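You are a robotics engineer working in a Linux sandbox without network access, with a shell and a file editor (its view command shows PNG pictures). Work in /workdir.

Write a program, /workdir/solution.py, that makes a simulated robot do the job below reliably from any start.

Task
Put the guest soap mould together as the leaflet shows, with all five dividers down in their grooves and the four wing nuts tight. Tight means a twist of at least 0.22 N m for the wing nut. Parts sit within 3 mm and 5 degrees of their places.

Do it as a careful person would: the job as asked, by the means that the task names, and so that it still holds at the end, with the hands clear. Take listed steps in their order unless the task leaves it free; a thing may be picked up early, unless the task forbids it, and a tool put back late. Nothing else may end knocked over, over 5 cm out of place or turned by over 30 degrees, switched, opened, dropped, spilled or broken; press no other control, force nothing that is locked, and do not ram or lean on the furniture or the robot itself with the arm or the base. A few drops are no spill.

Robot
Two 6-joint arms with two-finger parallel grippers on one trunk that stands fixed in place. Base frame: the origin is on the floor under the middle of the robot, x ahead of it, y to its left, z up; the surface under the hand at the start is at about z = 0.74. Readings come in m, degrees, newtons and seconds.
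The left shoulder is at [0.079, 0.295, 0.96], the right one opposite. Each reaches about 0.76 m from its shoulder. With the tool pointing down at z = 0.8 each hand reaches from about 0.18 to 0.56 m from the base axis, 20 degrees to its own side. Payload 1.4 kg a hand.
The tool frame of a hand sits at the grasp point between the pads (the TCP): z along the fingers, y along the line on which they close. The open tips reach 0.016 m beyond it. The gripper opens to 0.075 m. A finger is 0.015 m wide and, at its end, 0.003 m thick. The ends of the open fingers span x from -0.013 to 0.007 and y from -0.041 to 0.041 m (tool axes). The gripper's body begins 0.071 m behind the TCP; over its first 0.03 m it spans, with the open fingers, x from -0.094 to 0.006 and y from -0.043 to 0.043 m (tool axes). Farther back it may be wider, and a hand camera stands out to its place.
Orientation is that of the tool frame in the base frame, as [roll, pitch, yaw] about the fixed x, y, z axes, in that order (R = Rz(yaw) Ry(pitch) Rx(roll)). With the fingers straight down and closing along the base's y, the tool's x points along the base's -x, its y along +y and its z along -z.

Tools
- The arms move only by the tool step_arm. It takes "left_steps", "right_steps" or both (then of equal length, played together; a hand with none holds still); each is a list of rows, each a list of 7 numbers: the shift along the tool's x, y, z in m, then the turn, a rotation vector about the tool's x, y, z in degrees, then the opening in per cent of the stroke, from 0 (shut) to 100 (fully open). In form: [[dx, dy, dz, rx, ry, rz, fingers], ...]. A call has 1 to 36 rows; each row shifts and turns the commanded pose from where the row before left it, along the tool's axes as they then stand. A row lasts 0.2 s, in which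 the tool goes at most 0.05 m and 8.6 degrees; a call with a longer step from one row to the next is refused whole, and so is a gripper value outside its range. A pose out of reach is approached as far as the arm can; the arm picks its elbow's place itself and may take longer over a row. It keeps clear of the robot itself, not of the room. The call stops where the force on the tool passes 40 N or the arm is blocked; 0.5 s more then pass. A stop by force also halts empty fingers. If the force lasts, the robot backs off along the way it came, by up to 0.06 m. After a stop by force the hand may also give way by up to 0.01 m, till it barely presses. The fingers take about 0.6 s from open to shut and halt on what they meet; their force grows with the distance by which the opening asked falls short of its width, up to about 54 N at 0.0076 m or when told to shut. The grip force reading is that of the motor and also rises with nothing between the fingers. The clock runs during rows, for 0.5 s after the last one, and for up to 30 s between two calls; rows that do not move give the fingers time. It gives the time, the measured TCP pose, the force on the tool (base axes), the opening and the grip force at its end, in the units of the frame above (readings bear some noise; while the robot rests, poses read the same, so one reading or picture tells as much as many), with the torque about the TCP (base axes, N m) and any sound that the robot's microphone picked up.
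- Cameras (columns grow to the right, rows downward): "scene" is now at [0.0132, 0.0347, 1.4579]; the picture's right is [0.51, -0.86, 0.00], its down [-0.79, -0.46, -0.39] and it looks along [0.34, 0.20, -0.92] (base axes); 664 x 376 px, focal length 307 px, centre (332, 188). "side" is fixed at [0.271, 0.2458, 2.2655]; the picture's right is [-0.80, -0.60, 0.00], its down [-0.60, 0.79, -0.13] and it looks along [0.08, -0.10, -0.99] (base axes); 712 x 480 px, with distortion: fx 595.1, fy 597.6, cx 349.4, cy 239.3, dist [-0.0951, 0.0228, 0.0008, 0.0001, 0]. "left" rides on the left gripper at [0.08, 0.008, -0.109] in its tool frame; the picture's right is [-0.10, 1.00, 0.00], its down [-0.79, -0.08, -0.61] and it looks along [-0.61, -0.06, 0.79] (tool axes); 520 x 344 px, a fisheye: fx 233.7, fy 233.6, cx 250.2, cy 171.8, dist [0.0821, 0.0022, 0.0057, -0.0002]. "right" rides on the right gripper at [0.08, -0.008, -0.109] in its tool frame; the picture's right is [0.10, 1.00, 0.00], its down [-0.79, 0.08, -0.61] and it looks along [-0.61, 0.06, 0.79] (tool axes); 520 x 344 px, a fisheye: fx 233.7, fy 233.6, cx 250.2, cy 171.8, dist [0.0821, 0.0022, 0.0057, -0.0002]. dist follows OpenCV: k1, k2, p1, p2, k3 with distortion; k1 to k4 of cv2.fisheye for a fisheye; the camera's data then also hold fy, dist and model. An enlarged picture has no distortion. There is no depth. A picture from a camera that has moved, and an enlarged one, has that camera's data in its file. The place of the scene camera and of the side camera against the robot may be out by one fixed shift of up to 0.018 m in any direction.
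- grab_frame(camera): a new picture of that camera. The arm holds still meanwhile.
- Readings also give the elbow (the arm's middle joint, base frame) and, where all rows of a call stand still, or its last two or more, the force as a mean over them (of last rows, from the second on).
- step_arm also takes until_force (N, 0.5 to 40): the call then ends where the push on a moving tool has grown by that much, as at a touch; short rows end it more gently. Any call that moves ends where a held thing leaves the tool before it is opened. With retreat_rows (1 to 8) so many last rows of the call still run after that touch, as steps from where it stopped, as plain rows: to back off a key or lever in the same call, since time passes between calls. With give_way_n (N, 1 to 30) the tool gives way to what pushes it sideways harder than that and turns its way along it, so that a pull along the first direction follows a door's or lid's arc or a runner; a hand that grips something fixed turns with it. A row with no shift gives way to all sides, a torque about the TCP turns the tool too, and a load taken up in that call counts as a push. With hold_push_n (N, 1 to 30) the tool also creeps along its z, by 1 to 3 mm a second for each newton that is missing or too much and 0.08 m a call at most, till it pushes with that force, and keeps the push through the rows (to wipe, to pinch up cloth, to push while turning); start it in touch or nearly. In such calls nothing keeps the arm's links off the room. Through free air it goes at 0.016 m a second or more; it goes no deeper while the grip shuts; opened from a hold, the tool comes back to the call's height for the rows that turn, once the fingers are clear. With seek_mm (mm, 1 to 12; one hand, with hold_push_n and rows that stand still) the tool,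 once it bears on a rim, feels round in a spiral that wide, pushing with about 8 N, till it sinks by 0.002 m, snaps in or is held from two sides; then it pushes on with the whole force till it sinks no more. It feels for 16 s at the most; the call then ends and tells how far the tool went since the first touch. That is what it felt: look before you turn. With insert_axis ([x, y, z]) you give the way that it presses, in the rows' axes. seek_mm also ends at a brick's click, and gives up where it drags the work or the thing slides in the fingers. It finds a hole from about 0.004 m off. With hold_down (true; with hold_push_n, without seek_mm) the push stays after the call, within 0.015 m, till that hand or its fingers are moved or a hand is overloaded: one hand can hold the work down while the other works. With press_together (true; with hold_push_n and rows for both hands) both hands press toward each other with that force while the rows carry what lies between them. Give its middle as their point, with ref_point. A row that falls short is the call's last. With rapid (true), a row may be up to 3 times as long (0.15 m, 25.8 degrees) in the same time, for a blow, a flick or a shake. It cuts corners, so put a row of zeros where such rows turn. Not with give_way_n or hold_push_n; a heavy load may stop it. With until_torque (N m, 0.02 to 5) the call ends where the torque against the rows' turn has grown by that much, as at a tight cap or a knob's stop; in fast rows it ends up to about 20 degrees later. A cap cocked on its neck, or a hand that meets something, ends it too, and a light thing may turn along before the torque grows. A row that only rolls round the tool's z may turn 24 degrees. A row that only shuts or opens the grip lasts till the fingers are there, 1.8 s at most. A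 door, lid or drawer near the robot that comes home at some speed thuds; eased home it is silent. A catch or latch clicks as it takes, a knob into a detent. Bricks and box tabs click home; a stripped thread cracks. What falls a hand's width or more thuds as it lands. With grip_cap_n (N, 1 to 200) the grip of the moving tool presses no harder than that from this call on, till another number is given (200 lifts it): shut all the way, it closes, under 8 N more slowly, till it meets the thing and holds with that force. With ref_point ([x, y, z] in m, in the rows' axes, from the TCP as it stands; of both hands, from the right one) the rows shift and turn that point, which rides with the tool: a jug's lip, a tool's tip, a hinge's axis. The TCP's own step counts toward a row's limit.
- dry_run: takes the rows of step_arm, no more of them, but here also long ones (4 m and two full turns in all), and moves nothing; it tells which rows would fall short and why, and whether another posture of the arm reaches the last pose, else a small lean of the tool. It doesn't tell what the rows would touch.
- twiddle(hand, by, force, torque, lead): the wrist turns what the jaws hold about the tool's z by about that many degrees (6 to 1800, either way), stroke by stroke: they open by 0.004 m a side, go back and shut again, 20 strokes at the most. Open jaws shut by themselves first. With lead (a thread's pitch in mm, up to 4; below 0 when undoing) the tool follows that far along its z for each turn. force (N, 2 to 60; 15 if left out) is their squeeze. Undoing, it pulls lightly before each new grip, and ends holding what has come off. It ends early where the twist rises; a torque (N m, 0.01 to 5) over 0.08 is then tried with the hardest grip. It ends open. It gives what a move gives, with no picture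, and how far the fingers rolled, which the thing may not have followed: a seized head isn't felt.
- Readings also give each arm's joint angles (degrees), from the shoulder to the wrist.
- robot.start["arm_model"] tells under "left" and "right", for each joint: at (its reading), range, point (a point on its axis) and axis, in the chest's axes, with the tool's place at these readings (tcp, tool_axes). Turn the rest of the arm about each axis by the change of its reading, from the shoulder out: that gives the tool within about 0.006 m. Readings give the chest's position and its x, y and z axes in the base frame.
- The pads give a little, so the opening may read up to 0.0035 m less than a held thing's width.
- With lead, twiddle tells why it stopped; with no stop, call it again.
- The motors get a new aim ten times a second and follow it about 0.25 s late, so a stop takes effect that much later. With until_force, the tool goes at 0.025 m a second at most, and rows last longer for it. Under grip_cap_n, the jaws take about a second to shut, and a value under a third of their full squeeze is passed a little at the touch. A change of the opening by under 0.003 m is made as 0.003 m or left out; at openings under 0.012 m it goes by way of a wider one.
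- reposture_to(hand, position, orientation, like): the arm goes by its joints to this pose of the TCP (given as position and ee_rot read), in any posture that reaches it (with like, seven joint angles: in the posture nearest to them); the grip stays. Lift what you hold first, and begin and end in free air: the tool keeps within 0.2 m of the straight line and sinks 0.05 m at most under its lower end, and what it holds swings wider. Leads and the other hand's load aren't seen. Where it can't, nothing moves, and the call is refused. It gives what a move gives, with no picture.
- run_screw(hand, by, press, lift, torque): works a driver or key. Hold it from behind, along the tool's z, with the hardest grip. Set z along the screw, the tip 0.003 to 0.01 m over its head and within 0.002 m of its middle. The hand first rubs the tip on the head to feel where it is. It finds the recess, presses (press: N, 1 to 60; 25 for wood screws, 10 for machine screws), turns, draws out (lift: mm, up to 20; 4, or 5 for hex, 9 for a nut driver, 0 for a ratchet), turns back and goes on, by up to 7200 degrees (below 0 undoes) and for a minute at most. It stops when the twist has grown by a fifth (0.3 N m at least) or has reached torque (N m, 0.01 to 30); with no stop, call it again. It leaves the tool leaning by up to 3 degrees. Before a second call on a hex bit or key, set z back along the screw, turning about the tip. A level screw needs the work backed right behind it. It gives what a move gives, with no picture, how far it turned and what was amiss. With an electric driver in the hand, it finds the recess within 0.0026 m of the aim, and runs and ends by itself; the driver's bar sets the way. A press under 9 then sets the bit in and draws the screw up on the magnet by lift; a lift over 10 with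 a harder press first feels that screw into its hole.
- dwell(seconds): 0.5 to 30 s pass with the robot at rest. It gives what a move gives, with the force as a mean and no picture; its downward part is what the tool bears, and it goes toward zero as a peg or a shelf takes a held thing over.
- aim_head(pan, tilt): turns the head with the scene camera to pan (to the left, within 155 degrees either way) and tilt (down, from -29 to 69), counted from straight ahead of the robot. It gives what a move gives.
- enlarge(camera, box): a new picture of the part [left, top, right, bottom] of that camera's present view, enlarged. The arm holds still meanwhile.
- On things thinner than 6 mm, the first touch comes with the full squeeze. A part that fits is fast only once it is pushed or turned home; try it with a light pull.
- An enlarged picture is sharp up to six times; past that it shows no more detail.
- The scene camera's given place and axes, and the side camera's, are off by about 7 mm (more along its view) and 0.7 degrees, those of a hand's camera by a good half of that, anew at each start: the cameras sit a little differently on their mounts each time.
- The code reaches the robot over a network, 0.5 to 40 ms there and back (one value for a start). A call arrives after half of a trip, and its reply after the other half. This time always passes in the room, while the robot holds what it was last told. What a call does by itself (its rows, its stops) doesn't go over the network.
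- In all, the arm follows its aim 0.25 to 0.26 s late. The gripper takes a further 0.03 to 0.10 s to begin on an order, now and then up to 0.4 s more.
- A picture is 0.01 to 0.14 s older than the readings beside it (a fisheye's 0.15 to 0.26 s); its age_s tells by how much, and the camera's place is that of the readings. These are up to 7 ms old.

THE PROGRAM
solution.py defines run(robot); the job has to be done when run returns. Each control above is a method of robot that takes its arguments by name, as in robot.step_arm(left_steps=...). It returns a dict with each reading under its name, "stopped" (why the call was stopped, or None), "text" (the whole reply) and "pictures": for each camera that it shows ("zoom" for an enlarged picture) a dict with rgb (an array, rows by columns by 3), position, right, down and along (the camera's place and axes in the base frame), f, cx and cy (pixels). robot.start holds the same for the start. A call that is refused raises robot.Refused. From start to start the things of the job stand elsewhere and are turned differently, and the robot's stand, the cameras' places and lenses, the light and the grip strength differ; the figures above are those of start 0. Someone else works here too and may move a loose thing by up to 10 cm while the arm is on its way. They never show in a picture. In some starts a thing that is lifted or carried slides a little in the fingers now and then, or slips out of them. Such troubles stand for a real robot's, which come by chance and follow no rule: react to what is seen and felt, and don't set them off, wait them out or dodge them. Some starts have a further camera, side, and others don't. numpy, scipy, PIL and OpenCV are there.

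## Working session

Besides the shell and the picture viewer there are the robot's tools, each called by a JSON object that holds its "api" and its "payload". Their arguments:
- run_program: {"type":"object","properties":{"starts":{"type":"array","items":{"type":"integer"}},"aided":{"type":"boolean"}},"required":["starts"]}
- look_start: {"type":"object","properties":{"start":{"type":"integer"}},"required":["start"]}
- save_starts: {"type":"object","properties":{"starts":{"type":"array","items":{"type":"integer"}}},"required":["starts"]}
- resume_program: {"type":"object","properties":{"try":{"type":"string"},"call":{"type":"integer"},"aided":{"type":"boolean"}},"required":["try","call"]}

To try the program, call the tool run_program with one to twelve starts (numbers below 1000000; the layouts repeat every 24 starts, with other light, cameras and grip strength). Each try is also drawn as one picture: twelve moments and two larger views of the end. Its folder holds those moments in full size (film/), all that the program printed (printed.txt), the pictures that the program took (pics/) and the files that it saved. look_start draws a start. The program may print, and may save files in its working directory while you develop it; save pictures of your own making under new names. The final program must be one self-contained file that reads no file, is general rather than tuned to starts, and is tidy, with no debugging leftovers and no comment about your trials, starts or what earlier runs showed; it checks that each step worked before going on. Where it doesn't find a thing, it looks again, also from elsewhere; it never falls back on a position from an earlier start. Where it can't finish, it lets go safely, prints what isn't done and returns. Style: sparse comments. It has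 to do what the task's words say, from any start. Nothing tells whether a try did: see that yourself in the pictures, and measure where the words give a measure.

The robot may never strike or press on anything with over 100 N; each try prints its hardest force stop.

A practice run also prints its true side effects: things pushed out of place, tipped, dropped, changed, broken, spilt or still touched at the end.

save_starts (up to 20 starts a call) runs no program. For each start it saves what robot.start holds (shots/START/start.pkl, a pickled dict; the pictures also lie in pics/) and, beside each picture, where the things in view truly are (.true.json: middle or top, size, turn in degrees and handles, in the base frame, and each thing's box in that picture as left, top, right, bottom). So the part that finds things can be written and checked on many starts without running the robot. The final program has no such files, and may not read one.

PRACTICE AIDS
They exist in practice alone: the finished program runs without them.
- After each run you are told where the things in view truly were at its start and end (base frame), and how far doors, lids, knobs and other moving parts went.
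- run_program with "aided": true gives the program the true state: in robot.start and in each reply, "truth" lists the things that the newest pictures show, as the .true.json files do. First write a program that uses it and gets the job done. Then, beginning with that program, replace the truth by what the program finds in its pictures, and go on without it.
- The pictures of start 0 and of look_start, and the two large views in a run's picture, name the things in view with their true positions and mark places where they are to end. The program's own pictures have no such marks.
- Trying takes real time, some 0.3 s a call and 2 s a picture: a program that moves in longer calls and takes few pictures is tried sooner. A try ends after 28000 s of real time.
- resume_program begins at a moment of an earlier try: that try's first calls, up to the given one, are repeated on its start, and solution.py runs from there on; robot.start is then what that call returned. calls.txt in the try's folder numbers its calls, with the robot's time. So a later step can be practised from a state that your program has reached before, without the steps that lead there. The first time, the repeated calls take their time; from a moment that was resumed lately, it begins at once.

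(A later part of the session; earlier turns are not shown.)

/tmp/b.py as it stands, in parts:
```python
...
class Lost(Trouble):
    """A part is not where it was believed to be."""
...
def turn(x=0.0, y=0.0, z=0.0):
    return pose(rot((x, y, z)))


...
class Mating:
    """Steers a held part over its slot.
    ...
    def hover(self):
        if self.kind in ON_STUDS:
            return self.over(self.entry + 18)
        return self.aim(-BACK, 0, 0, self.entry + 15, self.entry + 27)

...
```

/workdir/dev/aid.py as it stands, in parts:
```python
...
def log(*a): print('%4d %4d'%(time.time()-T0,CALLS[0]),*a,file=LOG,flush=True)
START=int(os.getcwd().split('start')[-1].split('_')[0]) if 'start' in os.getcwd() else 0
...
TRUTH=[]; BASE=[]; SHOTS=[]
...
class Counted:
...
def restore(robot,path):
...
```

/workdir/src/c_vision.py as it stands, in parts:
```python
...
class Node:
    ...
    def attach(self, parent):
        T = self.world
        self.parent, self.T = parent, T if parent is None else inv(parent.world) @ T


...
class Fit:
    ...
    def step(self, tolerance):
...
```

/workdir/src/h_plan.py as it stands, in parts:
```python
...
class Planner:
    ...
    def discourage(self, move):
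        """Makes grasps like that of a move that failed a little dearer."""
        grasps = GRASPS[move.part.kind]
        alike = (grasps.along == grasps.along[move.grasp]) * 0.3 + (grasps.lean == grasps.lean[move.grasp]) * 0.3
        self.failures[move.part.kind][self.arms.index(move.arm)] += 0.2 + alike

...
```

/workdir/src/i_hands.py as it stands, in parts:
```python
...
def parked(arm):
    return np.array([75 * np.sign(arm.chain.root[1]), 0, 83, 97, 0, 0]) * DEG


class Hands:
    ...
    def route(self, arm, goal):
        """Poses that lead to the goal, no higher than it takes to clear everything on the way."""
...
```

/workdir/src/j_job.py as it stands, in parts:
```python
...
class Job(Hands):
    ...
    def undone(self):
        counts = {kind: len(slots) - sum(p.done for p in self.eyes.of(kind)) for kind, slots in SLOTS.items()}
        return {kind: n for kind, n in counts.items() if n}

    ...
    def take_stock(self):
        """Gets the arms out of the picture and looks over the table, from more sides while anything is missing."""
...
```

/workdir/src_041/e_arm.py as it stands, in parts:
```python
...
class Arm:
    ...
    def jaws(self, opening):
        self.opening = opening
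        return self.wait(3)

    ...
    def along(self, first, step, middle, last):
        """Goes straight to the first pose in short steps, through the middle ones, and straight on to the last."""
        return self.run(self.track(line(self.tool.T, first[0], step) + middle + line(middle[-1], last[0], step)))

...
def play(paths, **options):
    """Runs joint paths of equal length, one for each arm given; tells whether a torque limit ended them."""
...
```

```bash
cd /workdir && cat > dev/full.py <<'E'
exec(open('/workdir/dev/aid.py').read())
def practise(robot,kinds,stop,limit,lo=0.25,hi=0.8,cp=None,seed=0):
    job=restore(Counted(robot),cp) if cp else Job(Counted(robot)); rng=np.random.default_rng(START+seed); left=list(kinds); _deliver=Job.deliver
    def deliver(self,move):
        if move.part.kind in left and move.slot is not None:
            left.remove(move.part.kind); arm=move.arm; part=move.part
            goal=Mating(self.eyes,move).hover()
            poses=self.route(arm,goal); k=max(int(len(poses)*rng.uniform(lo,hi)),3); poses=poses[:k]
            arm.along([poses[0]],0.012,list(poses[2:-1:2])+[poses[-1]@turn(x=rng.choice([-1,1])*0.12)]); arm.held=None; part.attach(None); part.lost=True
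            log('DROP at',part.kind,part.middle*1000); arm.jaws(0.05); raise Lost('dropped on purpose')
        return _deliver(self,move)
    Job.deliver=deliver
    _stock=Job.take_stock
    def stock(self):
        _stock(self); log('  truth',[(t['name'],t['centre'],t.get('yaw'),t.get('tilt'),t['foot_top_z']) for t in TRUTH if t.get('tilt',0)>3])
    Job.take_stock=stock
    if not cp: play({arm: [parked(arm)] * 3 for arm in job.arms})
    unsure=not cp; bad=0
    try:
        for _ in range(90):
            if time.time()-T0>limit: break
            try:
                if unsure or any(p.lost for p in job.parts): job.take_stock()
                unsure=False
                if next(iter(job.undone()))==stop: break
                job.step()
            except Trouble as e:
                log('TROUBLE',e.args[0]); unsure=True; bad=0 if 'purpose' in e.args[0] else bad+1
                if bad>2: break
                if isinstance(e,Stuck): job.place=None
                elif job.move and bad: job.planner.discourage(job.move)
    except Exception: log(traceback.format_exc())
    log('END',job.undone())
E
cat > solution.py <<'E'
exec(open('/workdir/dev/full.py').read())
def run(robot):
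    practise(robot,{96:['long','yellow'],100:['short','blue'],104:['long','blue'],107:['short','yellow']}[START],'bar',2300)
E
grep -n "def along" -A22 src/e_arm.py
```

```text
163:    def along(self, first, step, middle, last):
164-        """Goes straight to the first pose in short steps, through the middle ones, and straight on to the last."""
165-        return self.run(self.track(line(self.tool.T, first[0], step) + middle + line(middle[-1], last[0], step)))
166-
167-    def glide(self, T, step=0.012, **options):
168-        return self.run(self.track(line(self.tool.T, T, step)), **options)
169-
170-    def error(self, T):
171-        return untwist(inv(T) @ self.tool.T)
172-
173-    def trim(self, T, gain):
174-        """In free air, part of what the tool misses its goal by is put down to a drift of the command."""
175-        self.aim = self.aim @ twist(np.clip(self.error(T), -DRIFT, DRIFT) * np.repeat((gain, gain / 2.5), 3))
176-
177-    def shake(self, T, size=2.2):
178-        """Sways the joints about the goal, less and less, which frees them of their friction."""
179-        goal = self.angles_for(T)
180-        return self.run([goal + SWAY * a * (-1) ** k for k, a in enumerate(np.linspace(size, 0.8, 8))] + [goal] * 2)
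181-
182-    def settle(self, T, within, tries=3):
183-        for _ in range(tries):
184-            if np.all(np.abs(self.error(T)) < within):
185-                return True
```

{"api": "run_program", "payload": {"starts": [96,100,104,107], "aided": true}}

```text
start 96: the program ran to its end; ended at 232 s after 84 calls; force stops 0; side effects: gm side1 is still touched; picture: runs/044_start96/film.png
truly, at the start (base frame, m): mould base middle [0.442, 0.121, 0.783], turned -95.0 degrees; long mould wall middle [0.577, 0.408, 0.761], turned 26.0 degrees; short mould wall middle [0.306, 0.439, 0.761], turned -172.0 degrees; clamp bar middle [0.252, 0.156, 0.747], turned -87.0 degrees; long mould wall middle [0.32, 0.311, 0.761], turned 173.0 degrees; short mould wall middle [0.288, 0.5, 0.761], turned 3.0 degrees; clamp bar middle [0.307, 0.13, 0.747], turned -89.0 degrees; long divider middle [0.501, -0.039, 0.771], turned -1.0 degrees; long divider middle [0.5, -0.074, 0.771], turned -1.0 degrees; short divider middle [0.5, -0.109, 0.771], turned -1.0 degrees; short divider middle [0.499, -0.144, 0.771], turned -1.0 degrees; short divider middle [0.499, -0.179, 0.771], turned -1.0 degrees; wing nut middle [0.361, -0.067, 0.749], turned 155.0 degrees; wing nut middle [0.355, -0.139, 0.749], turned -99.0 degrees; wing nut middle [0.581, 0.019, 0.749], turned -132.0 degrees; wing nut middle [0.294, -0.086, 0.749], turned -4.0 degrees
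truly, at the end (base frame, m): mould base middle [0.435, 0.121, 0.783], turned -91.0 degrees; long mould wall middle [0.577, 0.408, 0.761], turned 26.0 degrees; short mould wall middle [0.306, 0.439, 0.761], turned -172.0 degrees; clamp bar middle [0.266, 0.207, 0.747], turned -89.0 degrees; long mould wall middle [0.321, 0.31, 0.781], turned 173.0 degrees; short mould wall middle [0.288, 0.5, 0.761], turned 3.0 degrees; clamp bar middle [0.307, 0.13, 0.747], turned -89.0 degrees; long divider middle [0.501, -0.039, 0.771], turned -1.0 degrees; long divider middle [0.5, -0.074, 0.771], turned -1.0 degrees; short divider middle [0.5, -0.109, 0.771], turned -1.0 degrees; short divider middle [0.499, -0.144, 0.771], turned -1.0 degrees; short divider middle [0.499, -0.179, 0.771], turned -1.0 degrees; wing nut middle [0.361, -0.067, 0.749], turned 155.0 degrees; wing nut middle [0.355, -0.139, 0.749], turned -99.0 degrees; wing nut middle [0.56, 0.294, 0.749], turned 179.0 degrees; wing nut middle [0.294, -0.086, 0.749], turned -4.0 degrees

start 100: the program ran to its end; ended at 484 s after 240 calls; force stops 0; side effects: gm end0 is still touched; picture: runs/044_start100/film.png
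truly, at the start (base frame, m): mould base middle [0.436, 0.146, 0.783], turned -90.0 degrees; long mould wall middle [0.434, 0.305, 0.761], turned -176.0 degrees; short mould wall middle [0.382, 0.431, 0.761], turned -179.0 degrees; clamp bar middle [0.231, 0.108, 0.747], turned -83.0 degrees; long mould wall middle [0.43, 0.368, 0.761], turned 171.0 degrees; short mould wall middle [0.237, 0.297, 0.761], turned -50.0 degrees; clamp bar middle [0.3, 0.135, 0.747], turned -95.0 degrees; long divider middle [0.496, -0.048, 0.771], turned -12.0 degrees; long divider middle [0.488, -0.083, 0.771], turned -12.0 degrees; short divider middle [0.481, -0.117, 0.771], turned -12.0 degrees; short divider middle [0.474, -0.151, 0.771], turned -12.0 degrees; short divider middle [0.467, -0.185, 0.771], turned -12.0 degrees; wing nut middle [0.233, -0.114, 0.749], turned -91.0 degrees; wing nut middle [0.363, -0.106, 0.749], turned 141.0 degrees; wing nut middle [0.567, 0.007, 0.749], turned 149.0 degrees; wing nut middle [0.331, -0.012, 0.749], turned -87.0 degrees
truly, at the end (base frame, m): mould base middle [0.346, 0.124, 0.783], turned -91.0 degrees; long mould wall middle [0.274, 0.124, 0.781], turned -91.0 degrees; short mould wall middle [0.381, 0.43, 0.78], turned -178.0 degrees; clamp bar middle [0.573, 0.171, 0.747], turned 90.0 degrees; long mould wall middle [0.419, 0.123, 0.781], turned 89.0 degrees; short mould wall middle [0.273, 0.428, 0.761], turned 75.0 degrees; clamp bar middle [0.301, -0.126, 0.747], turned -75.0 degrees; long divider middle [0.496, -0.048, 0.771], turned -12.0 degrees; long divider middle [0.488, -0.083, 0.771], turned -12.0 degrees; short divider middle [0.481, -0.117, 0.771], turned -12.0 degrees; short divider middle [0.474, -0.151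, 0.771], turned -12.0 degrees; short divider middle [0.467, -0.185, 0.771], turned -12.0 degrees; wing nut middle [0.233, -0.114, 0.749], turned -91.0 degrees; wing nut middle [0.363, -0.106, 0.749], turned 141.0 degrees; wing nut middle [0.567, 0.007, 0.749], turned 149.0 degrees; wing nut middle [0.256, -0.185, 0.749], turned -90.0 degrees

start 104: the program ran to its end; ended at 479 s after 204 calls; force stops 0; side effects: gm side0 is still touched; picture: runs/044_start104/film.png
truly, at the start (base frame, m): mould base middle [0.576, 0.012, 0.783], turned -88.0 degrees; long mould wall middle [0.554, 0.212, 0.761], turned -179.0 degrees; short mould wall middle [0.342, 0.342, 0.761], turned -81.0 degrees; clamp bar middle [0.348, 0.036, 0.747], turned -88.0 degrees; long mould wall middle [0.538, 0.265, 0.761], turned 180.0 degrees; short mould wall middle [0.52, 0.366, 0.761], turned -117.0 degrees; clamp bar middle [0.428, 0.02, 0.747], turned -88.0 degrees; long divider middle [0.578, -0.149, 0.771], turned 2.0 degrees; long divider middle [0.579, -0.184, 0.771], turned 2.0 degrees; short divider middle [0.581, -0.219, 0.771], turned 2.0 degrees; short divider middle [0.582, -0.254, 0.771], turned 2.0 degrees; short divider middle [0.584, -0.289, 0.771], turned 2.0 degrees; wing nut middle [0.354, -0.263, 0.749], turned -68.0 degrees; wing nut middle [0.427, -0.261, 0.749], turned 31.0 degrees; wing nut middle [0.459, -0.158, 0.749], turned -93.0 degrees; wing nut middle [0.351, -0.15, 0.749], turned -91.0 degrees
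truly, at the end (base frame, m): mould base middle [0.397, 0.034, 0.783], turned -85.0 degrees; long mould wall middle [0.4, 0.227, 0.778], turned 179.0 degrees; short mould wall middle [0.342, 0.342, 0.761], turned -81.0 degrees; clamp bar middle [0.392, -0.313, 0.747], turned 180.0 degrees; long mould wall middle [0.538, 0.265, 0.761], turned 180.0 degrees; short mould wall middle [0.52, 0.366, 0.761], turned -117.0 degrees; clamp bar middle [0.405, 0.406, 0.747], turned -45.0 degrees; long divider middle [0.578, -0.149, 0.771], turned 2.0 degrees; long divider middle [0.579, -0.184, 0.771], turned 2.0 degrees; short divider middle [0.581, -0.219, 0.771], turned 2.0 degrees; short divider middle [0.582, -0.254, 0.771], turned 2.0 degrees; short divider middle [0.584, -0.289, 0.771], turned 2.0 degrees; wing nut middle [0.354, -0.263, 0.749], turned -68.0 degrees; wing nut middle [0.427, -0.261, 0.749], turned 31.0 degrees; wing nut middle [0.459, -0.158, 0.749], turned -93.0 degrees; wing nut middle [0.351, -0.15, 0.749], turned -91.0 degrees

start 107: the program ran to its end; ended at 523 s after 241 calls; force stops 0; side effects: gm end1 is still touched; picture: runs/044_start107/film.png
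truly, at the start (base frame, m): mould base middle [0.515, 0.081, 0.783], turned -86.0 degrees; long mould wall middle [0.42, 0.254, 0.761], turned 7.0 degrees; short mould wall middle [0.369, 0.366, 0.761], turned 123.0 degrees; clamp bar middle [0.264, 0.07, 0.747], turned -90.0 degrees; long mould wall middle [0.621, 0.32, 0.761], turned -179.0 degrees; short mould wall middle [0.547, 0.36, 0.761], turned -174.0 degrees; clamp bar middle [0.37, -0.005, 0.747], turned -103.0 degrees; long divider middle [0.528, -0.104, 0.771], turned 5.0 degrees; long divider middle [0.531, -0.138, 0.771], turned 5.0 degrees; short divider middle [0.534, -0.173, 0.771], turned 5.0 degrees; short divider middle [0.537, -0.208, 0.771], turned 5.0 degrees; short divider middle [0.54, -0.243, 0.771], turned 5.0 degrees; wing nut middle [0.311, -0.245, 0.749], turned 24.0 degrees; wing nut middle [0.307, -0.094, 0.749], turned -111.0 degrees; wing nut middle [0.319, -0.181, 0.749], turned 55.0 degrees; wing nut middle [0.366, -0.265, 0.749], turned -172.0 degrees
truly, at the end (base frame, m): mould base middle [0.354, 0.076, 0.783], turned -87.0 degrees; long mould wall middle [0.282, 0.072, 0.781], turned -87.0 degrees; short mould wall middle [0.369, 0.366, 0.761], turned 123.0 degrees; clamp bar middle [0.383, -0.189, 0.747], turned 121.0 degrees; long mould wall middle [0.426, 0.08, 0.781], turned 93.0 degrees; short mould wall middle [0.545, 0.359, 0.778], turned -173.0 degrees; clamp bar middle [0.264, -0.175, 0.747], turned -89.0 degrees; long divider middle [0.528, -0.104, 0.771], turned 5.0 degrees; long divider middle [0.531, -0.138, 0.771], turned 5.0 degrees; short divider middle [0.534, -0.173, 0.771], turned 5.0 degrees; short divider middle [0.537, -0.208, 0.771], turned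 5.0 degrees; short divider middle [0.54, -0.243, 0.771], turned 5.0 degrees; wing nut middle [0.311, -0.245, 0.749], turned 24.0 degrees; wing nut middle [0.307, -0.094, 0.749], turned -111.0 degrees; wing nut middle [0.319, -0.181, 0.749], turned 55.0 degrees; wing nut middle [0.366, -0.265, 0.749], turned -172.0 degrees
```

```bash
cd /workdir && tail -12 runs/044_start96/log.txt | cut -c1-200
```

```text
 335   84 Traceback (most recent call last):
  File "<string>", line 26, in practise
  File "/workdir/src/j_job.py", line 135, in step
    self.carry_out(self.planner.next_move(parts, self.vacancies(kind)))
    ~~~~~~~~~~~~~~^^^^^^^^^^^^^^^^^^^^^^^^^^^^^^^^^^^^^^^^^^^^^^^^^^^^^
  File "/workdir/src/j_job.py", line 81, in carry_out
    self.deliver(move)
    ~~~~~~~~~~~~^^^^^^
  File "<string>", line 9, in deliver
TypeError: Arm.along() missing 1 required positional argument: 'last'

 335   84 END {'long': 2, 'short': 2, 'yellow': 2, 'blue': 3, 'bar': 2, 'nut': 4}
```

```bash
cd /workdir && python3 - <<'E'
s=open('dev/full.py').read()
s=s.replace("list(poses[2:-1:2])+[poses[-1]@turn(x=rng.choice([-1,1])*0.12)]);","list(poses[2:-1:2])+[poses[-1]],[poses[-1]@turn(x=rng.choice([-1,1])*0.12)]);")
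open('dev/full.py','w').write(s)
E
python3 -c "
import os; os.chdir('/tmp')
exec(open('/workdir/dev/full.py').read()); print('ok')"; grep -n "arm.along" dev/full.py | cut -c1-200
```

```text
ok
9:            arm.along([poses[0]],0.012,list(poses[2:-1:2])+[poses[-1]],[poses[-1]@turn(x=rng.choice([-1,1])*0.12)]); arm.held=None; part.attach(None); part.lost=True
```

{"api": "run_program", "payload": {"starts": [96,100,104,107], "aided": true}}

```text
start 96: the program ran to its end; ended at 914 s after 430 calls; force stops 0; side effects: none; picture: runs/045_start96/film.png
truly, at the start (base frame, m): mould base middle [0.442, 0.121, 0.783], turned -95.0 degrees; long mould wall middle [0.577, 0.408, 0.761], turned 26.0 degrees; short mould wall middle [0.306, 0.439, 0.761], turned -172.0 degrees; clamp bar middle [0.252, 0.156, 0.747], turned -87.0 degrees; long mould wall middle [0.32, 0.311, 0.761], turned 173.0 degrees; short mould wall middle [0.288, 0.5, 0.761], turned 3.0 degrees; clamp bar middle [0.307, 0.13, 0.747], turned -89.0 degrees; long divider middle [0.501, -0.039, 0.771], turned -1.0 degrees; long divider middle [0.5, -0.074, 0.771], turned -1.0 degrees; short divider middle [0.5, -0.109, 0.771], turned -1.0 degrees; short divider middle [0.499, -0.144, 0.771], turned -1.0 degrees; short divider middle [0.499, -0.179, 0.771], turned -1.0 degrees; wing nut middle [0.361, -0.067, 0.749], turned 155.0 degrees; wing nut middle [0.355, -0.139, 0.749], turned -99.0 degrees; wing nut middle [0.581, 0.019, 0.749], turned -132.0 degrees; wing nut middle [0.294, -0.086, 0.749], turned -4.0 degrees
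truly, at the end (base frame, m): mould base middle [0.362, 0.1, 0.783], turned -74.0 degrees; long mould wall middle [0.292, 0.079, 0.781], turned -74.0 degrees; short mould wall middle [0.337, 0.188, 0.781], turned -163.0 degrees; clamp bar middle [0.329, -0.199, 0.747], turned 165.0 degrees; long mould wall middle [0.432, 0.12, 0.781], turned 106.0 degrees; short mould wall middle [0.387, 0.012, 0.781], turned 16.0 degrees; clamp bar middle [0.603, 0.352, 0.747], turned 30.0 degrees; long divider middle [0.342, 0.094, 0.785], turned 106.0 degrees; long divider middle [0.295, -0.067, 0.75], turned -2.0 degrees; short divider middle [0.499, -0.11, 0.771], turned -1.0 degrees; short divider middle [0.499, -0.145, 0.771], turned -1.0 degrees; short divider middle [0.498, -0.18, 0.771], turned -1.0 degrees; wing nut middle [0.39, -0.1, 0.749], turned -100.0 degrees; wing nut middle [0.355, -0.139, 0.749], turned -99.0 degrees; wing nut middle [0.581, 0.019, 0.749], turned -132.0 degrees; wing nut middle [0.283, -0.089, 0.752], turned -69.0 degrees

start 100: the program ran to its end; ended at 1132 s after 524 calls; force stops 0; side effects: none; picture: runs/045_start100/film.png
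truly, at the start (base frame, m): mould base middle [0.436, 0.146, 0.783], turned -90.0 degrees; long mould wall middle [0.434, 0.305, 0.761], turned -176.0 degrees; short mould wall middle [0.382, 0.431, 0.761], turned -179.0 degrees; clamp bar middle [0.231, 0.108, 0.747], turned -83.0 degrees; long mould wall middle [0.43, 0.368, 0.761], turned 171.0 degrees; short mould wall middle [0.237, 0.297, 0.761], turned -50.0 degrees; clamp bar middle [0.3, 0.135, 0.747], turned -95.0 degrees; long divider middle [0.496, -0.048, 0.771], turned -12.0 degrees; long divider middle [0.488, -0.083, 0.771], turned -12.0 degrees; short divider middle [0.481, -0.117, 0.771], turned -12.0 degrees; short divider middle [0.474, -0.151, 0.771], turned -12.0 degrees; short divider middle [0.467, -0.185, 0.771], turned -12.0 degrees; wing nut middle [0.233, -0.114, 0.749], turned -91.0 degrees; wing nut middle [0.363, -0.106, 0.749], turned 141.0 degrees; wing nut middle [0.567, 0.007, 0.749], turned 149.0 degrees; wing nut middle [0.331, -0.012, 0.749], turned -87.0 degrees
truly, at the end (base frame, m): mould base middle [0.377, 0.124, 0.783], turned -91.0 degrees; long mould wall middle [0.305, 0.126, 0.781], turned -92.0 degrees; short mould wall middle [0.374, 0.033, 0.781], turned -2.0 degrees; clamp bar middle [0.231, 0.108, 0.747], turned -83.0 degrees; long mould wall middle [0.449, 0.122, 0.781], turned 89.0 degrees; short mould wall middle [0.379, 0.215, 0.781], turned 178.0 degrees; clamp bar middle [0.302, -0.126, 0.747], turned -75.0 degrees; long divider middle [0.399, 0.123, 0.785], turned -92.0 degrees; long divider middle [0.356, 0.125, 0.785], turned 88.0 degrees; short divider middle [0.378, 0.167, 0.785], turned -2.0 degrees; short divider middle [0.377, 0.124,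 0.785], turned -2.0 degrees; short divider middle [0.376, 0.081, 0.785], turned -2.0 degrees; wing nut middle [0.233, -0.114, 0.749], turned -91.0 degrees; wing nut middle [0.363, -0.106, 0.749], turned 141.0 degrees; wing nut middle [0.567, 0.007, 0.749], turned 149.0 degrees; wing nut middle [0.345, -0.05, 0.749], turned 0.0 degrees

start 104: the program ran to its end; ended at 700 s after 284 calls; force stops 0; side effects: gm side0 is still touched; picture: runs/045_start104/film.png
truly, at the start (base frame, m): mould base middle [0.576, 0.012, 0.783], turned -88.0 degrees; long mould wall middle [0.554, 0.212, 0.761], turned -179.0 degrees; short mould wall middle [0.342, 0.342, 0.761], turned -81.0 degrees; clamp bar middle [0.348, 0.036, 0.747], turned -88.0 degrees; long mould wall middle [0.538, 0.265, 0.761], turned 180.0 degrees; short mould wall middle [0.52, 0.366, 0.761], turned -117.0 degrees; clamp bar middle [0.428, 0.02, 0.747], turned -88.0 degrees; long divider middle [0.578, -0.149, 0.771], turned 2.0 degrees; long divider middle [0.579, -0.184, 0.771], turned 2.0 degrees; short divider middle [0.581, -0.219, 0.771], turned 2.0 degrees; short divider middle [0.582, -0.254, 0.771], turned 2.0 degrees; short divider middle [0.584, -0.289, 0.771], turned 2.0 degrees; wing nut middle [0.354, -0.263, 0.749], turned -68.0 degrees; wing nut middle [0.427, -0.261, 0.749], turned 31.0 degrees; wing nut middle [0.459, -0.158, 0.749], turned -93.0 degrees; wing nut middle [0.351, -0.15, 0.749], turned -91.0 degrees
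truly, at the end (base frame, m): mould base middle [0.382, 0.017, 0.783], turned -90.0 degrees; long mould wall middle [0.347, 0.013, 0.94], turned -30.0 degrees; short mould wall middle [0.342, 0.342, 0.761], turned -81.0 degrees; clamp bar middle [0.389, -0.313, 0.747], turned 180.0 degrees; long mould wall middle [0.538, 0.265, 0.761], turned 180.0 degrees; short mould wall middle [0.52, 0.366, 0.761], turned -117.0 degrees; clamp bar middle [0.407, 0.406, 0.747], turned -45.0 degrees; long divider middle [0.578, -0.149, 0.771], turned 2.0 degrees; long divider middle [0.579, -0.184, 0.771], turned 2.0 degrees; short divider middle [0.581, -0.219, 0.771], turned 2.0 degrees; short divider middle [0.582, -0.254, 0.771], turned 2.0 degrees; short divider middle [0.584, -0.289, 0.771], turned 2.0 degrees; wing nut middle [0.354, -0.263, 0.749], turned -68.0 degrees; wing nut middle [0.427, -0.261, 0.749], turned 31.0 degrees; wing nut middle [0.438, -0.192, 0.749], turned -89.0 degrees; wing nut middle [0.348, -0.209, 0.749], turned 179.0 degrees

start 107: the program ran to its end; ended at 544 s after 253 calls; force stops 0; side effects: gm side1 is still touched; picture: runs/045_start107/film.png
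truly, at the start (base frame, m): mould base middle [0.515, 0.081, 0.783], turned -86.0 degrees; long mould wall middle [0.42, 0.254, 0.761], turned 7.0 degrees; short mould wall middle [0.369, 0.366, 0.761], turned 123.0 degrees; clamp bar middle [0.264, 0.07, 0.747], turned -90.0 degrees; long mould wall middle [0.621, 0.32, 0.761], turned -179.0 degrees; short mould wall middle [0.547, 0.36, 0.761], turned -174.0 degrees; clamp bar middle [0.37, -0.005, 0.747], turned -103.0 degrees; long divider middle [0.528, -0.104, 0.771], turned 5.0 degrees; long divider middle [0.531, -0.138, 0.771], turned 5.0 degrees; short divider middle [0.534, -0.173, 0.771], turned 5.0 degrees; short divider middle [0.537, -0.208, 0.771], turned 5.0 degrees; short divider middle [0.54, -0.243, 0.771], turned 5.0 degrees; wing nut middle [0.311, -0.245, 0.749], turned 24.0 degrees; wing nut middle [0.307, -0.094, 0.749], turned -111.0 degrees; wing nut middle [0.319, -0.181, 0.749], turned 55.0 degrees; wing nut middle [0.366, -0.265, 0.749], turned -172.0 degrees
truly, at the end (base frame, m): mould base middle [0.356, 0.076, 0.783], turned -85.0 degrees; long mould wall middle [0.285, 0.068, 0.781], turned -84.0 degrees; short mould wall middle [0.369, 0.366, 0.761], turned 123.0 degrees; clamp bar middle [0.262, -0.175, 0.747], turned -89.0 degrees; long mould wall middle [0.429, 0.084, 0.866], turned 96.0 degrees; short mould wall middle [0.547, 0.36, 0.761], turned -174.0 degrees; clamp bar middle [0.384, -0.188, 0.747], turned 121.0 degrees; long divider middle [0.528, -0.104, 0.771], turned 5.0 degrees; long divider middle [0.531, -0.138, 0.771], turned 5.0 degrees; short divider middle [0.534, -0.173, 0.771], turned 5.0 degrees; short divider middle [0.537, -0.208, 0.771], turned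 5.0 degrees; short divider middle [0.54, -0.243, 0.771], turned 5.0 degrees; wing nut middle [0.311, -0.245, 0.749], turned 24.0 degrees; wing nut middle [0.529, 0.187, 0.749], turned -29.0 degrees; wing nut middle [0.319, -0.181, 0.749], turned 55.0 degrees; wing nut middle [0.366, -0.265, 0.749], turned -172.0 degrees
```

```bash
cd /workdir && for s in 107 104; do echo == $s; grep -v "^ *[0-9]* *[0-9]*  *\(\.\|reach\|try\|find\|confirm\)" runs/045_start$s/log.txt | tail -32 | cut -c1-210; done
```

```text
== 107
 570  185    base off model [-3.54 -2.35  0.01  0.   -0.04  0.98]
 570  185 checkpoint
 592  193 dragged [-65.02 -10.17  -0.1 ] [-53.69 -15.05   0.11] width 0.0051 force [4.38 1.01 0.23]
 599  198    base off model [ 2.94 -4.08  0.02  0.    0.    1.49]
 599  198 checkpoint
 607  198 checkpoint
 607  198 MOVE long>1 l c0.0 dx0 l-10
 621  206 took long [ 0.83 -0.   -0.07 -0.   -0.05  0.  ] width 0.0178 59.9
 635  211   study [1. 0. 0.] across 0.60/28
 635  211   TRUE-model long before [ 3.3 -0.  -0.8 -0.8  0.3  1.   0.5] after [ 2.3  0.  -0.9 -1.2  0.4  1.   0.3]
 637  212   above [-0.2  -0.4  -0.22 70.84 71.82]
 639  213   pressed [-0.54  0.12 -0.23 57.31 58.53] [-0.3 -0.1 -0.8]
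 640  214   down [-0.68 -0.22  0.23 46.2  47.05] [ 0.6  0.  -0.6]
 642  215   down [-0.71  0.05  0.02 29.41 30.65] [ 0.2 -0.2 -0.7]
 643  216   down [-0.73 -0.62 -0.54 13.32 14.43] [-0.2  0.3  0.1]
 649  218   down [-0.18 -0.04 -0.17  1.61  1.8 ] [ 0.3 -1.2  1.3]
 656  224   placed long [-0.64 -1.76  0.83 -0.2  -0.34  0.1 ] [0.11 1.55] 0.89/115 across 0.61/20
 657  224   TRUE-placed [2.1 2.2 1.  1.  0.7 0.  0.2]
 657  224 checkpoint
 657  224 MOVE long>0 l c0.4 dx18 l-18
 670  232 took long [-0.98  0.   -0.9   0.   -0.16 -0.  ] width 0.0175 60.1
 682  237   study [0. 1. 0.] across 0.82/89
 682  237   TRUE-model long before [ 0.1 -1.3  0.5 -0.2  0.4  1.   0.8] after [ 0.6 -1.3  0.4 -0.6  0.5  1.   0.6]
 682  237 TROUBLE the base is not where it was
 701  249   review base 0.6382978723404256
 701  249   review rack 0.71375
 706  249 STOCK [] [('short', [0.535, 0.357]), ('short', [0.357, 0.365]), ('bar', [0.366, -0.189]), ('bar', [0.244, -0.175]), ('nut', [0.292, -0.245]), ('nut', [0.301, -0.181]), ('nut', [0.514, 0.184]), ('nut',
 706  249   truth [('long mould wall', [0.123, 0.539, 0.994], -106.0, 19, [0.935, 1.054])]
 722  253   study [0. 1. 0.] across 0.83/90
 722  253   TRUE-model long before [-0.  -1.9  0.8  0.6  1.2  0.   0.4] after [ 0.4 -1.8  0.9  0.8  1.2  0.   0.4]
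 722  253 TROUBLE the base is not where it was
 722  253 END {'long': 1, 'short': 2, 'yellow': 2, 'blue': 3, 'bar': 2, 'nut': 4}
== 104
 592  190 set down [ 0.53  0.75 -0.45 -0.1   0.05  0.04]
 593  192 checkpoint
 624  203 dragged [-32.55  46.33   0.07] [-18.98  48.23   0.01] width 0.0054 force [ 3.33 -4.37 -1.25]
 630  208    base off model [-10.29  17.21   0.01   0.    -0.    -8.78]
 631  208 checkpoint
 652  216 dragged [-13.55  18.46  -0.02] [-12.46  19.58   1.1 ] width 0.0054 force [ 4.54 -3.39 -0.09]
 658  221    base off model [-3.21 -2.47  0.01  0.   -0.04  1.28]
 659  221 checkpoint
 669  221 checkpoint
 670  221 MOVE long>0 l c0.1 dx18 l-10
 686  229 took long [ 0.6   0.   -1.19 -0.    0.12 -0.  ] width 0.0176 50.2
 692  231 DROP at long [480.75  65.18 865.86]
 693  232 TROUBLE dropped on purpose
 707  245   review base 0.9945945945945946
 707  245   review rack 0.6914357682619647
 713  245 STOCK ['long'] [('long', [0.527, 0.255]), ('short', [0.331, 0.332]), ('short', [0.508, 0.356]), ('bar', [0.379, -0.326]), ('bar', [0.396, 0.396]), ('nut', [0.415, -0.272]), ('nut', [0.427, -0.203]), (
 772  254    carved 6162
 796  254    grooves [0.41 0.45 0.43 0.39 0.43 0.4  0.66 0.56 0.53 0.53 0.44 0.44]
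 797  254 HUNTED long_flat [506.42  86.38 749.  ] [0. 0. 1.] [-1.14  0.89 -0.02  0.03  0.03 90.    0.  ]
 813  255   truth [('long mould wall', [0.517, 0.097, 0.749], 92.0, 90, [0.74, 0.758])]
 813  255 checkpoint
 819  255 MOVE long_flat HAND l c2.2 dx-20 l0
 833  263 took long_flat [-0.3   0.    0.9  -0.   -0.01  0.  ] width 0.0416 49.6
 846  268   study [0. 0. 0.] across 0.00/0
 846  268   TRUE-model long_flat before [-1.5 -0.7  0.5  0.9  0.7 53.  37.1] after [-1.5 -0.8 -0.4  0.7 -0.5 53.  37.2]
 863  273   offered [0.05 0.97 0.97 1.2  0.13 0.49] [-1.06 -0.36  0.78 -1.21  0.46 53.   54.01]
 868  276   offered [0.42 1.62 1.14 2.35 0.12 0.38] [-1.12 -0.62  0.72 -1.56  0.27 53.   55.16]
 871  278 took long [ 1.23  0.    1.41 -0.    0.33  0.  ] width 0.0179 50.1
 888  282 TROUBLE the way is blocked
 893  283 TROUBLE the way is blocked
 896  284 TROUBLE the way is blocked
 896  284 END {'long': 2, 'short': 2, 'yellow': 2, 'blue': 3, 'bar': 2, 'nut': 4}
```

```bash
cd /workdir && for s in 96 100; do echo == $s; grep -E "MOVE|DROP|TROUBLE|HUNTED|STOCK|truth|END|Trace|Error|  ! |offered|carved|placed|grooves" runs/045_start$s/log.txt | tail -50 | cut -c1-190; done
```

```text
== 96
  36   12 STOCK [] [('long', [0.564, 0.42]), ('long', [0.307, 0.32]), ('short', [0.274, 0.51]), ('short', [0.293, 0.449]), ('bar', [0.241, 0.165]), ('bar', [0.296, 0.139]), ('nut', [0.285, -
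  36   12   truth []
 203   37 MOVE bar RELAY r c4.0 dx10 l-10
 260   57 MOVE bar RELAY l c5.5 dx10 l-18
 407  115 MOVE long>0 l c0.0 dx0 l-10
 428  125 DROP at long [379.66 203.92 875.04]
 429  126 TROUBLE dropped on purpose
 449  139 STOCK ['long'] [('long', [0.564, 0.419]), ('short', [0.274, 0.51]), ('short', [0.293, 0.449]), ('bar', [0.321, -0.19]), ('bar', [0.59, 0.363]), ('nut', [0.285, -0.076]), ('nut', [0
 487  148    carved 5679
 510  148    grooves [0.   0.   0.   0.   0.01 0.   0.   0.   0.   0.   0.   0.  ]
 511  148 HUNTED long_flat [351.56 184.14 768.8 ] [-0. -0.  1.] [-0.14 -0.16  0.21  0.79 -0.35 90.    0.31]
 528  149   truth [('long mould wall', [0.363, 0.174, 0.769], 124.0, 90, [0.76, 0.778])]
 535  149 MOVE long_flat HAND l c1.6 dx-20 l0
 580  167   offered [-0.05  1.36 -0.16 -0.61  0.86  0.28] [ 0.4  -1.34  0.75  0.52 -1.32 43.   42.39]
 584  170   offered [-0.02  1.39 -0.62 -0.13  0.79  0.38] [ 0.77 -1.34  1.37  0.65 -0.56 43.   42.87]
 624  186 MOVE long>1 l c0.0 dx0 l-10
 638  190 MOVE long>0 l c0.0 dx0 l-10
 687  217   placed long [-0.5   0.07 -0.6  -0.69 -0.25 -0.19] [-1.13 -0.07] 0.95/82 across 0.69/25
 688  217   TRUE-placed [-0.7 -0.6  1.   1.3  1.1  0.   0.2]
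 688  217 MOVE long>1 l c0.2 dx0 l-18
 745  244   placed long [ 0.35  1.07  0.08 -0.29  0.06 -0.07] [ 0.22 -0.06] 0.90/120 across 0.81/25
 746  244   TRUE-placed [ 1.1 -0.1  1.   1.1  0.6  0.   0.3]
 746  244 MOVE short>1 l c0.3 dx-12 l-10
 806  270   placed short [-0.68  1.11  0.65  0.04 -0.42 -0.02] [0.16 1.15] 0.91/84 across 0.69/18
 806  270   TRUE-placed [ 0.2 -0.5  1.   1.1  1.1  0.   0. ]
 806  270 MOVE short>0 l c1.6 dx-12 l0
 863  294   placed short [ 0.99  0.13 -0.74  0.09  0.15  0.17] [-0.55 -0.92] 0.55/39 across 0.54/44
 863  294   TRUE-placed [0.2 0.  1.  0.8 0.7 0.  0.3]
 864  294 MOVE yellow>1 r c0.1 dx14 l-10
 895  307 DROP at yellow [312.76 -61.49 874.32]
 896  308 TROUBLE dropped on purpose
 911  321 STOCK ['yellow', 'nut'] [('bar', [0.321, -0.19]), ('bar', [0.587, 0.364]), ('nut', [0.346, -0.128]), ('nut', [0.57, 0.032])]
 944  331    carved 3005
 964  331 HUNTED yellow_flat [285.09 -57.56 750.09] [0.   0.39 0.92] [ -1.02   0.51   0.28   1.54  -1.32 110.    22.96]
 993  343 STOCK ['nut'] [('bar', [0.322, -0.19]), ('bar', [0.588, 0.363]), ('nut', [0.346, -0.128]), ('nut', [0.571, 0.031]), ('nut', [0.381, -0.09])]
1006  354 STOCK ['nut'] [('bar', [0.322, -0.19]), ('bar', [0.589, 0.364]), ('nut', [0.346, -0.128]), ('nut', [0.571, 0.031]), ('nut', [0.381, -0.09])]
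1019  365 STOCK [] [('bar', [0.322, -0.19]), ('bar', [0.588, 0.364]), ('nut', [0.346, -0.129]), ('nut', [0.571, 0.031]), ('nut', [0.381, -0.089]), ('nut', [0.286, -0.086])]
1019  365   truth [('long divider', [0.295, -0.067, 0.75], -2.0, 110, [0.74, 0.76]), ('wing nut', [0.283, -0.089, 0.752], -69.0, 44, [0.732, 0.771])]
1026  365 MOVE yellow>1 r c0.1 dx14 l-10
1127  406   placed yellow [ 0.22 -0.8   0.23  0.05 -0.07  0.  ] [0.12 0.35] 0.91/129 across 0.76/76
1127  406   TRUE-placed [-0.5  0.1  0.8  1.1  0.4  0.   0.1]
1128  406 TROUBLE a long divider is not to be had
1148  420 STOCK [] [('bar', [0.321, -0.19]), ('bar', [0.589, 0.363]), ('nut', [0.346, -0.128]), ('nut', [0.381, -0.09]), ('nut', [0.571, 0.031]), ('nut', [0.271, -0.087])]
1148  420   truth [('long divider', [0.295, -0.067, 0.75], -2.0, 110, [0.74, 0.76]), ('wing nut', [0.283, -0.089, 0.752], -69.0, 44, [0.732, 0.771])]
1278  420 TROUBLE a long divider is not to be had
1305  430 STOCK [] [('bar', [0.322, -0.19]), ('bar', [0.589, 0.363]), ('nut', [0.346, -0.129]), ('nut', [0.571, 0.031]), ('nut', [0.381, -0.09]), ('nut', [0.274, -0.09])]
1305  430   truth [('long divider', [0.295, -0.067, 0.75], -2.0, 110, [0.74, 0.76]), ('wing nut', [0.283, -0.089, 0.752], -69.0, 44, [0.732, 0.771])]
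1351  430 TROUBLE a long divider is not to be had
1351  430 END {'yellow': 1, 'blue': 3, 'bar': 2, 'nut': 4}
== 100
 204   37 MOVE short RELAY l c3.6 dx12 l15
 257   55 MOVE bar RELAY l c3.6 dx10 l-10
 308   73 MOVE nut RELAY l c4.0 dx12 l0
 470  134 MOVE long>0 l c0.0 dx0 l-10
 541  166   placed long [-0.93 -0.03 -1.22 -0.65 -0.02  0.11] [-1.28 -1.17] 0.95/93 across 0.80/33
 541  166   TRUE-placed [-1.4  0.3  1.   1.2  1.2  0.   0.1]
 542  166 MOVE long>1 l c0.6 dx0 l0
 595  192   placed long [ 0.42 -0.01 -1.26 -0.02  0.25  0.04] [-0.72 -1.79] 0.64/69 across 0.50/54
 596  192   TRUE-placed [-0.4 -0.1  1.   1.   0.8  0.   0.2]
 596  192 MOVE short>1 l c0.0 dx12 l-10
 615  202 DROP at short [392.86 280.82 842.4 ]
 616  203 TROUBLE dropped on purpose
 634  216 STOCK ['short'] [('short', [0.274, 0.35]), ('bar', [0.306, -0.13]), ('bar', [0.234, 0.105]), ('nut', [0.367, -0.11]), ('nut', [0.349, -0.054]), ('nut', [0.237, -0.119]), ('nut', [0
 677  225    carved 2194
 696  225    grooves [0.52 0.44 0.37 0.27 0.3  0.46 0.37 0.37]
 697  225 HUNTED short_flat [395.16 317.61 746.  ] [0. 0. 1.] [-0.87  0.15  0.15  0.1   0.1  90.    0.  ]
 717  227   truth [('short mould wall', [0.392, 0.321, 0.746], 171.0, 90, [0.74, 0.752])]
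 723  227 MOVE short_flat HAND l c1.5 dx-15 l0
 767  244   offered [ 0.19  0.01  0.22 -0.39 -0.01 -0.01] [-2.47 -0.06 -0.73 -0.37  0.57 32.   32.38]
 772  247   offered [ 0.11  0.07  0.3  -0.18  0.01 -0.03] [-2.26  0.01 -0.73 -0.42  0.49 32.   32.59]
 818  263 MOVE short>1 l c0.1 dx0 l-10
 874  289   placed short [ 0.76  1.36 -0.79 -0.11  0.19  0.16] [-0.57 -1.01] 0.92/44 across 0.74/20
 875  289   TRUE-placed [-0.6  0.   1.   1.1  1.   0.   0. ]
 875  289 MOVE short>0 r c0.6 dx12 l-10
 936  315   placed short [-1.35  0.24 -0.19 -0.42 -0.16 -0.13] [-0.38  0.  ] 0.90/38 across 0.77/20
 937  315   TRUE-placed [ 0.1 -0.2  1.   0.9  0.9  0.   0.2]
 937  315 MOVE yellow>1 r c0.5 dx26 l-18
1011  345   placed yellow [ 0.17  0.06  0.21 -0.12  0.32  0.25] [ 0.71 -0.28] 0.88/121 across 0.85/91
1011  345   TRUE-placed [1.1 0.3 0.8 1.1 0.4 0.  0.1]
1011  345 MOVE yellow>0 l c0.6 dx26 l-18
1083  374   placed yellow [-0.6  -0.22 -0.55  0.09 -0.29 -0.  ] [-1.   -0.11] 0.88/95 across 0.66/69
1084  374   TRUE-placed [-0.4 -0.2  0.8  1.2  0.4  0.   0.1]
1084  374 MOVE blue>1 r c1.5 dx0 l-18
1110  387 DROP at blue [ 362.48 -139.47  848.55]
1111  388 TROUBLE dropped on purpose
1126  401 STOCK ['blue', 'nut'] [('bar', [0.307, -0.131]), ('bar', [0.234, 0.104]), ('nut', [0.349, -0.054]), ('nut', [0.237, -0.12]), ('nut', [0.571, 0.004])]
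1161  411    carved 1582
1172  411 HUNTED blue [ 400.03 -140.91  776.25] [-0.16  0.18  0.97] [ 2.9   1.13 -0.03 -0.28 -0.64 14.   13.98]
1198  423 STOCK [] [('bar', [0.307, -0.13]), ('bar', [0.235, 0.104]), ('blue', [0.4, -0.141]), ('nut', [0.349, -0.054]), ('nut', [0.237, -0.119]), ('nut', [0.367, -0.111]), ('nut', [0.572, 0
1198  423   truth [('short divider', [0.474, -0.151, 0.771], -12.0, 4, [0.746, 0.796]), ('short divider', [0.395, -0.137, 0.775], -22.0, 14, [0.74, 0.811])]
1198  423 MOVE blue>1 l c1.6 dx44 l-18
1312  465   placed blue [-0.46 -0.04  0.39 -0.23  0.04 -0.31] [0.44 0.34] 0.67/33 across 0.16/4
1313  465   TRUE-placed [1.7 0.4 0.8 0.9 0.4 0.  0.1]
1314  465 MOVE blue>0 r c2.2 dx44 l-18
1423  493   placed blue [ 0.52  0.14  1.07 -0.03 -0.01 -0.11] [1.05 1.08] 0.69/37 across 0.24/6
1423  493   TRUE-placed [-0.8  0.3  0.8  1.1  0.4  0.   0.4]
1423  493 MOVE blue>2 l c2.3 dx44 l-26
1574  524   placed blue [ 0.46  0.2  -1.01 -0.09  0.24  0.07] [-0.72 -1.29] 0.79/48 across 0.50/14
1575  524   TRUE-placed [-0.3 -0.1  0.8  1.5  0.6  0.   0.4]
1575  524 END {'bar': 2, 'nut': 4}
```

```bash
cd /workdir && grep -E "TROUBLE" runs/045_start107/log.txt | cut -c1-200; awk '$2>=224' runs/045_start107/log.txt | cut -c1-220 | head -60; ls runs/045_start107/ | tr '\n' ' ' | cut -c1-1500
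```

```text
 420  117 TROUBLE the base is not where it was
 682  237 TROUBLE the base is not where it was
 722  253 TROUBLE the base is not where it was
 654  224   . fit34 l [ 0.5 -0.7  0.1 -0.2  0.2 -0. ] ba:0.90/170 lo:0.91/117 ba:0.98/110
 656  224   . fit35 l [-0.1 -0.1  0.  -0.   0.  -0. ] ba:0.91/172 lo:0.89/115 ba:0.98/110
 656  224   placed long [-0.64 -1.76  0.83 -0.2  -0.34  0.1 ] [0.11 1.55] 0.89/115 across 0.61/20
 657  224   . fit36 l [-0.1 -0.   0.1 -0.   0.   0. ] ba:0.91/172 lo:0.90/117 ba:0.98/110
 657  224   TRUE-placed [2.1 2.2 1.  1.  0.7 0.  0.2]
 657  224 checkpoint
 657  224 MOVE long>0 l c0.4 dx18 l-18
 664  227   . fit37 l [ 0.8  1.1 -0.2  0.   0.  -0.1] lo:0.80/164 sh:0.69/66
 664  227   confirm long 0.80/164 across 0.67/56
 665  228    reach [-1.15 -0.87 -1.87 -0.03 -0.12 -0.07] [-1.15 -0.87 -1.87 -0.03 -0.12 -0.07] [-1.6  0.2  0.5]
 667  230   . fit38 l [ 0.   0.2 -0.7  0.1 -0.1 -0. ] lo:0.81/174 sh:0.68/74 nu:0.71/88
 667  230   confirm long 0.81/174 across 0.72/64
 669  231    reach [-0.98  0.12 -0.9   0.05 -0.16 -0.1 ] [-0.98  0.12 -0.9   0.05 -0.16 -0.1 ] [-0.1  0.1  1.1]
 670  232 took long [-0.98  0.   -0.9   0.   -0.16 -0.  ] width 0.0175 60.1
 682  237   . fit39 l [ 0.5 -0.   0.2 -0.1  0.1  0. ] ba:1.00/26 lo:0.77/150 lo:0.29/56
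 682  237   .    held change [-0.6  -0.08  0.13 -0.11  0.11  0.08] sd [0.29 0.17 0.34 0.24 0.23 0.05] 0.77/150
 682  237   study [0. 1. 0.] across 0.82/89
 682  237   TRUE-model long before [ 0.1 -1.3  0.5 -0.2  0.4  1.   0.8] after [ 0.6 -1.3  0.4 -0.6  0.5  1.   0.6]
 682  237   confirm base 0.38/82 across 0.51/36
 682  237 TROUBLE the base is not where it was
 701  249   review base 0.6382978723404256
 701  249   review rack 0.71375
 706  249 STOCK [] [('short', [0.535, 0.357]), ('short', [0.357, 0.365]), ('bar', [0.366, -0.189]), ('bar', [0.244, -0.175]), ('nut', [0.292, -0.245]), ('nut', [0.301, -0.181]), ('nut', [0.514, 0.184]), ('nut', [0.347, -
 706  249   truth [('long mould wall', [0.123, 0.539, 0.994], -106.0, 19, [0.935, 1.054])]
 722  253   . fit40 l [ 0.3  0.1  0.2 -0.   0.   0. ] ba:0.96/27 lo:0.75/146 lo:0.30/58
 722  253   .    held change [-0.46 -0.09 -0.13 -0.11 -0.06  0.08] sd [0.28 0.17 0.32 0.24 0.2  0.05] 0.75/146
 722  253   study [0. 1. 0.] across 0.83/90
 722  253   TRUE-model long before [-0.  -1.9  0.8  0.6  1.2  0.   0.4] after [ 0.4 -1.8  0.9  0.8  1.2  0.   0.4]
 722  253   confirm base 0.39/85 across 0.57/39
 722  253 TROUBLE the base is not where it was
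 722  253 END {'long': 1, 'short': 2, 'yellow': 2, 'blue': 3, 'bar': 2, 'nut': 4}
calls.txt cp104.pkl cp12.pkl cp130.pkl cp148.pkl cp172.pkl cp185.pkl cp198.pkl cp224.pkl cp56.pkl cp74.pkl cp88.pkl film film.png fit001.jpg fit002.jpg fit003.jpg fit004.jpg fit005.jpg fit006.jpg fit007.jpg fit008.jpg fit009.jpg fit010.jpg fit011.jpg fit012.jpg fit013.jpg fit014.jpg fit015.jpg fit016.jpg fit017.jpg fit018.jpg fit019.jpg fit020.jpg fit021.jpg fit022.jpg fit023.jpg fit024.jpg fit025.jpg fit026.jpg fit027.jpg fit028.jpg fit029.jpg fit030.jpg fit031.jpg fit032.jpg fit033.jpg fit034.jpg fit035.jpg fit036.jpg fit037.jpg fit038.jpg fit039.jpg fit040.jpg log.txt pics printed.txt solution.py study009.pkl study012.pkl study021.pkl study026.pkl study033.pkl study039.pkl study040.pkl 
```

View /workdir/runs/045_start107/fit039.jpg

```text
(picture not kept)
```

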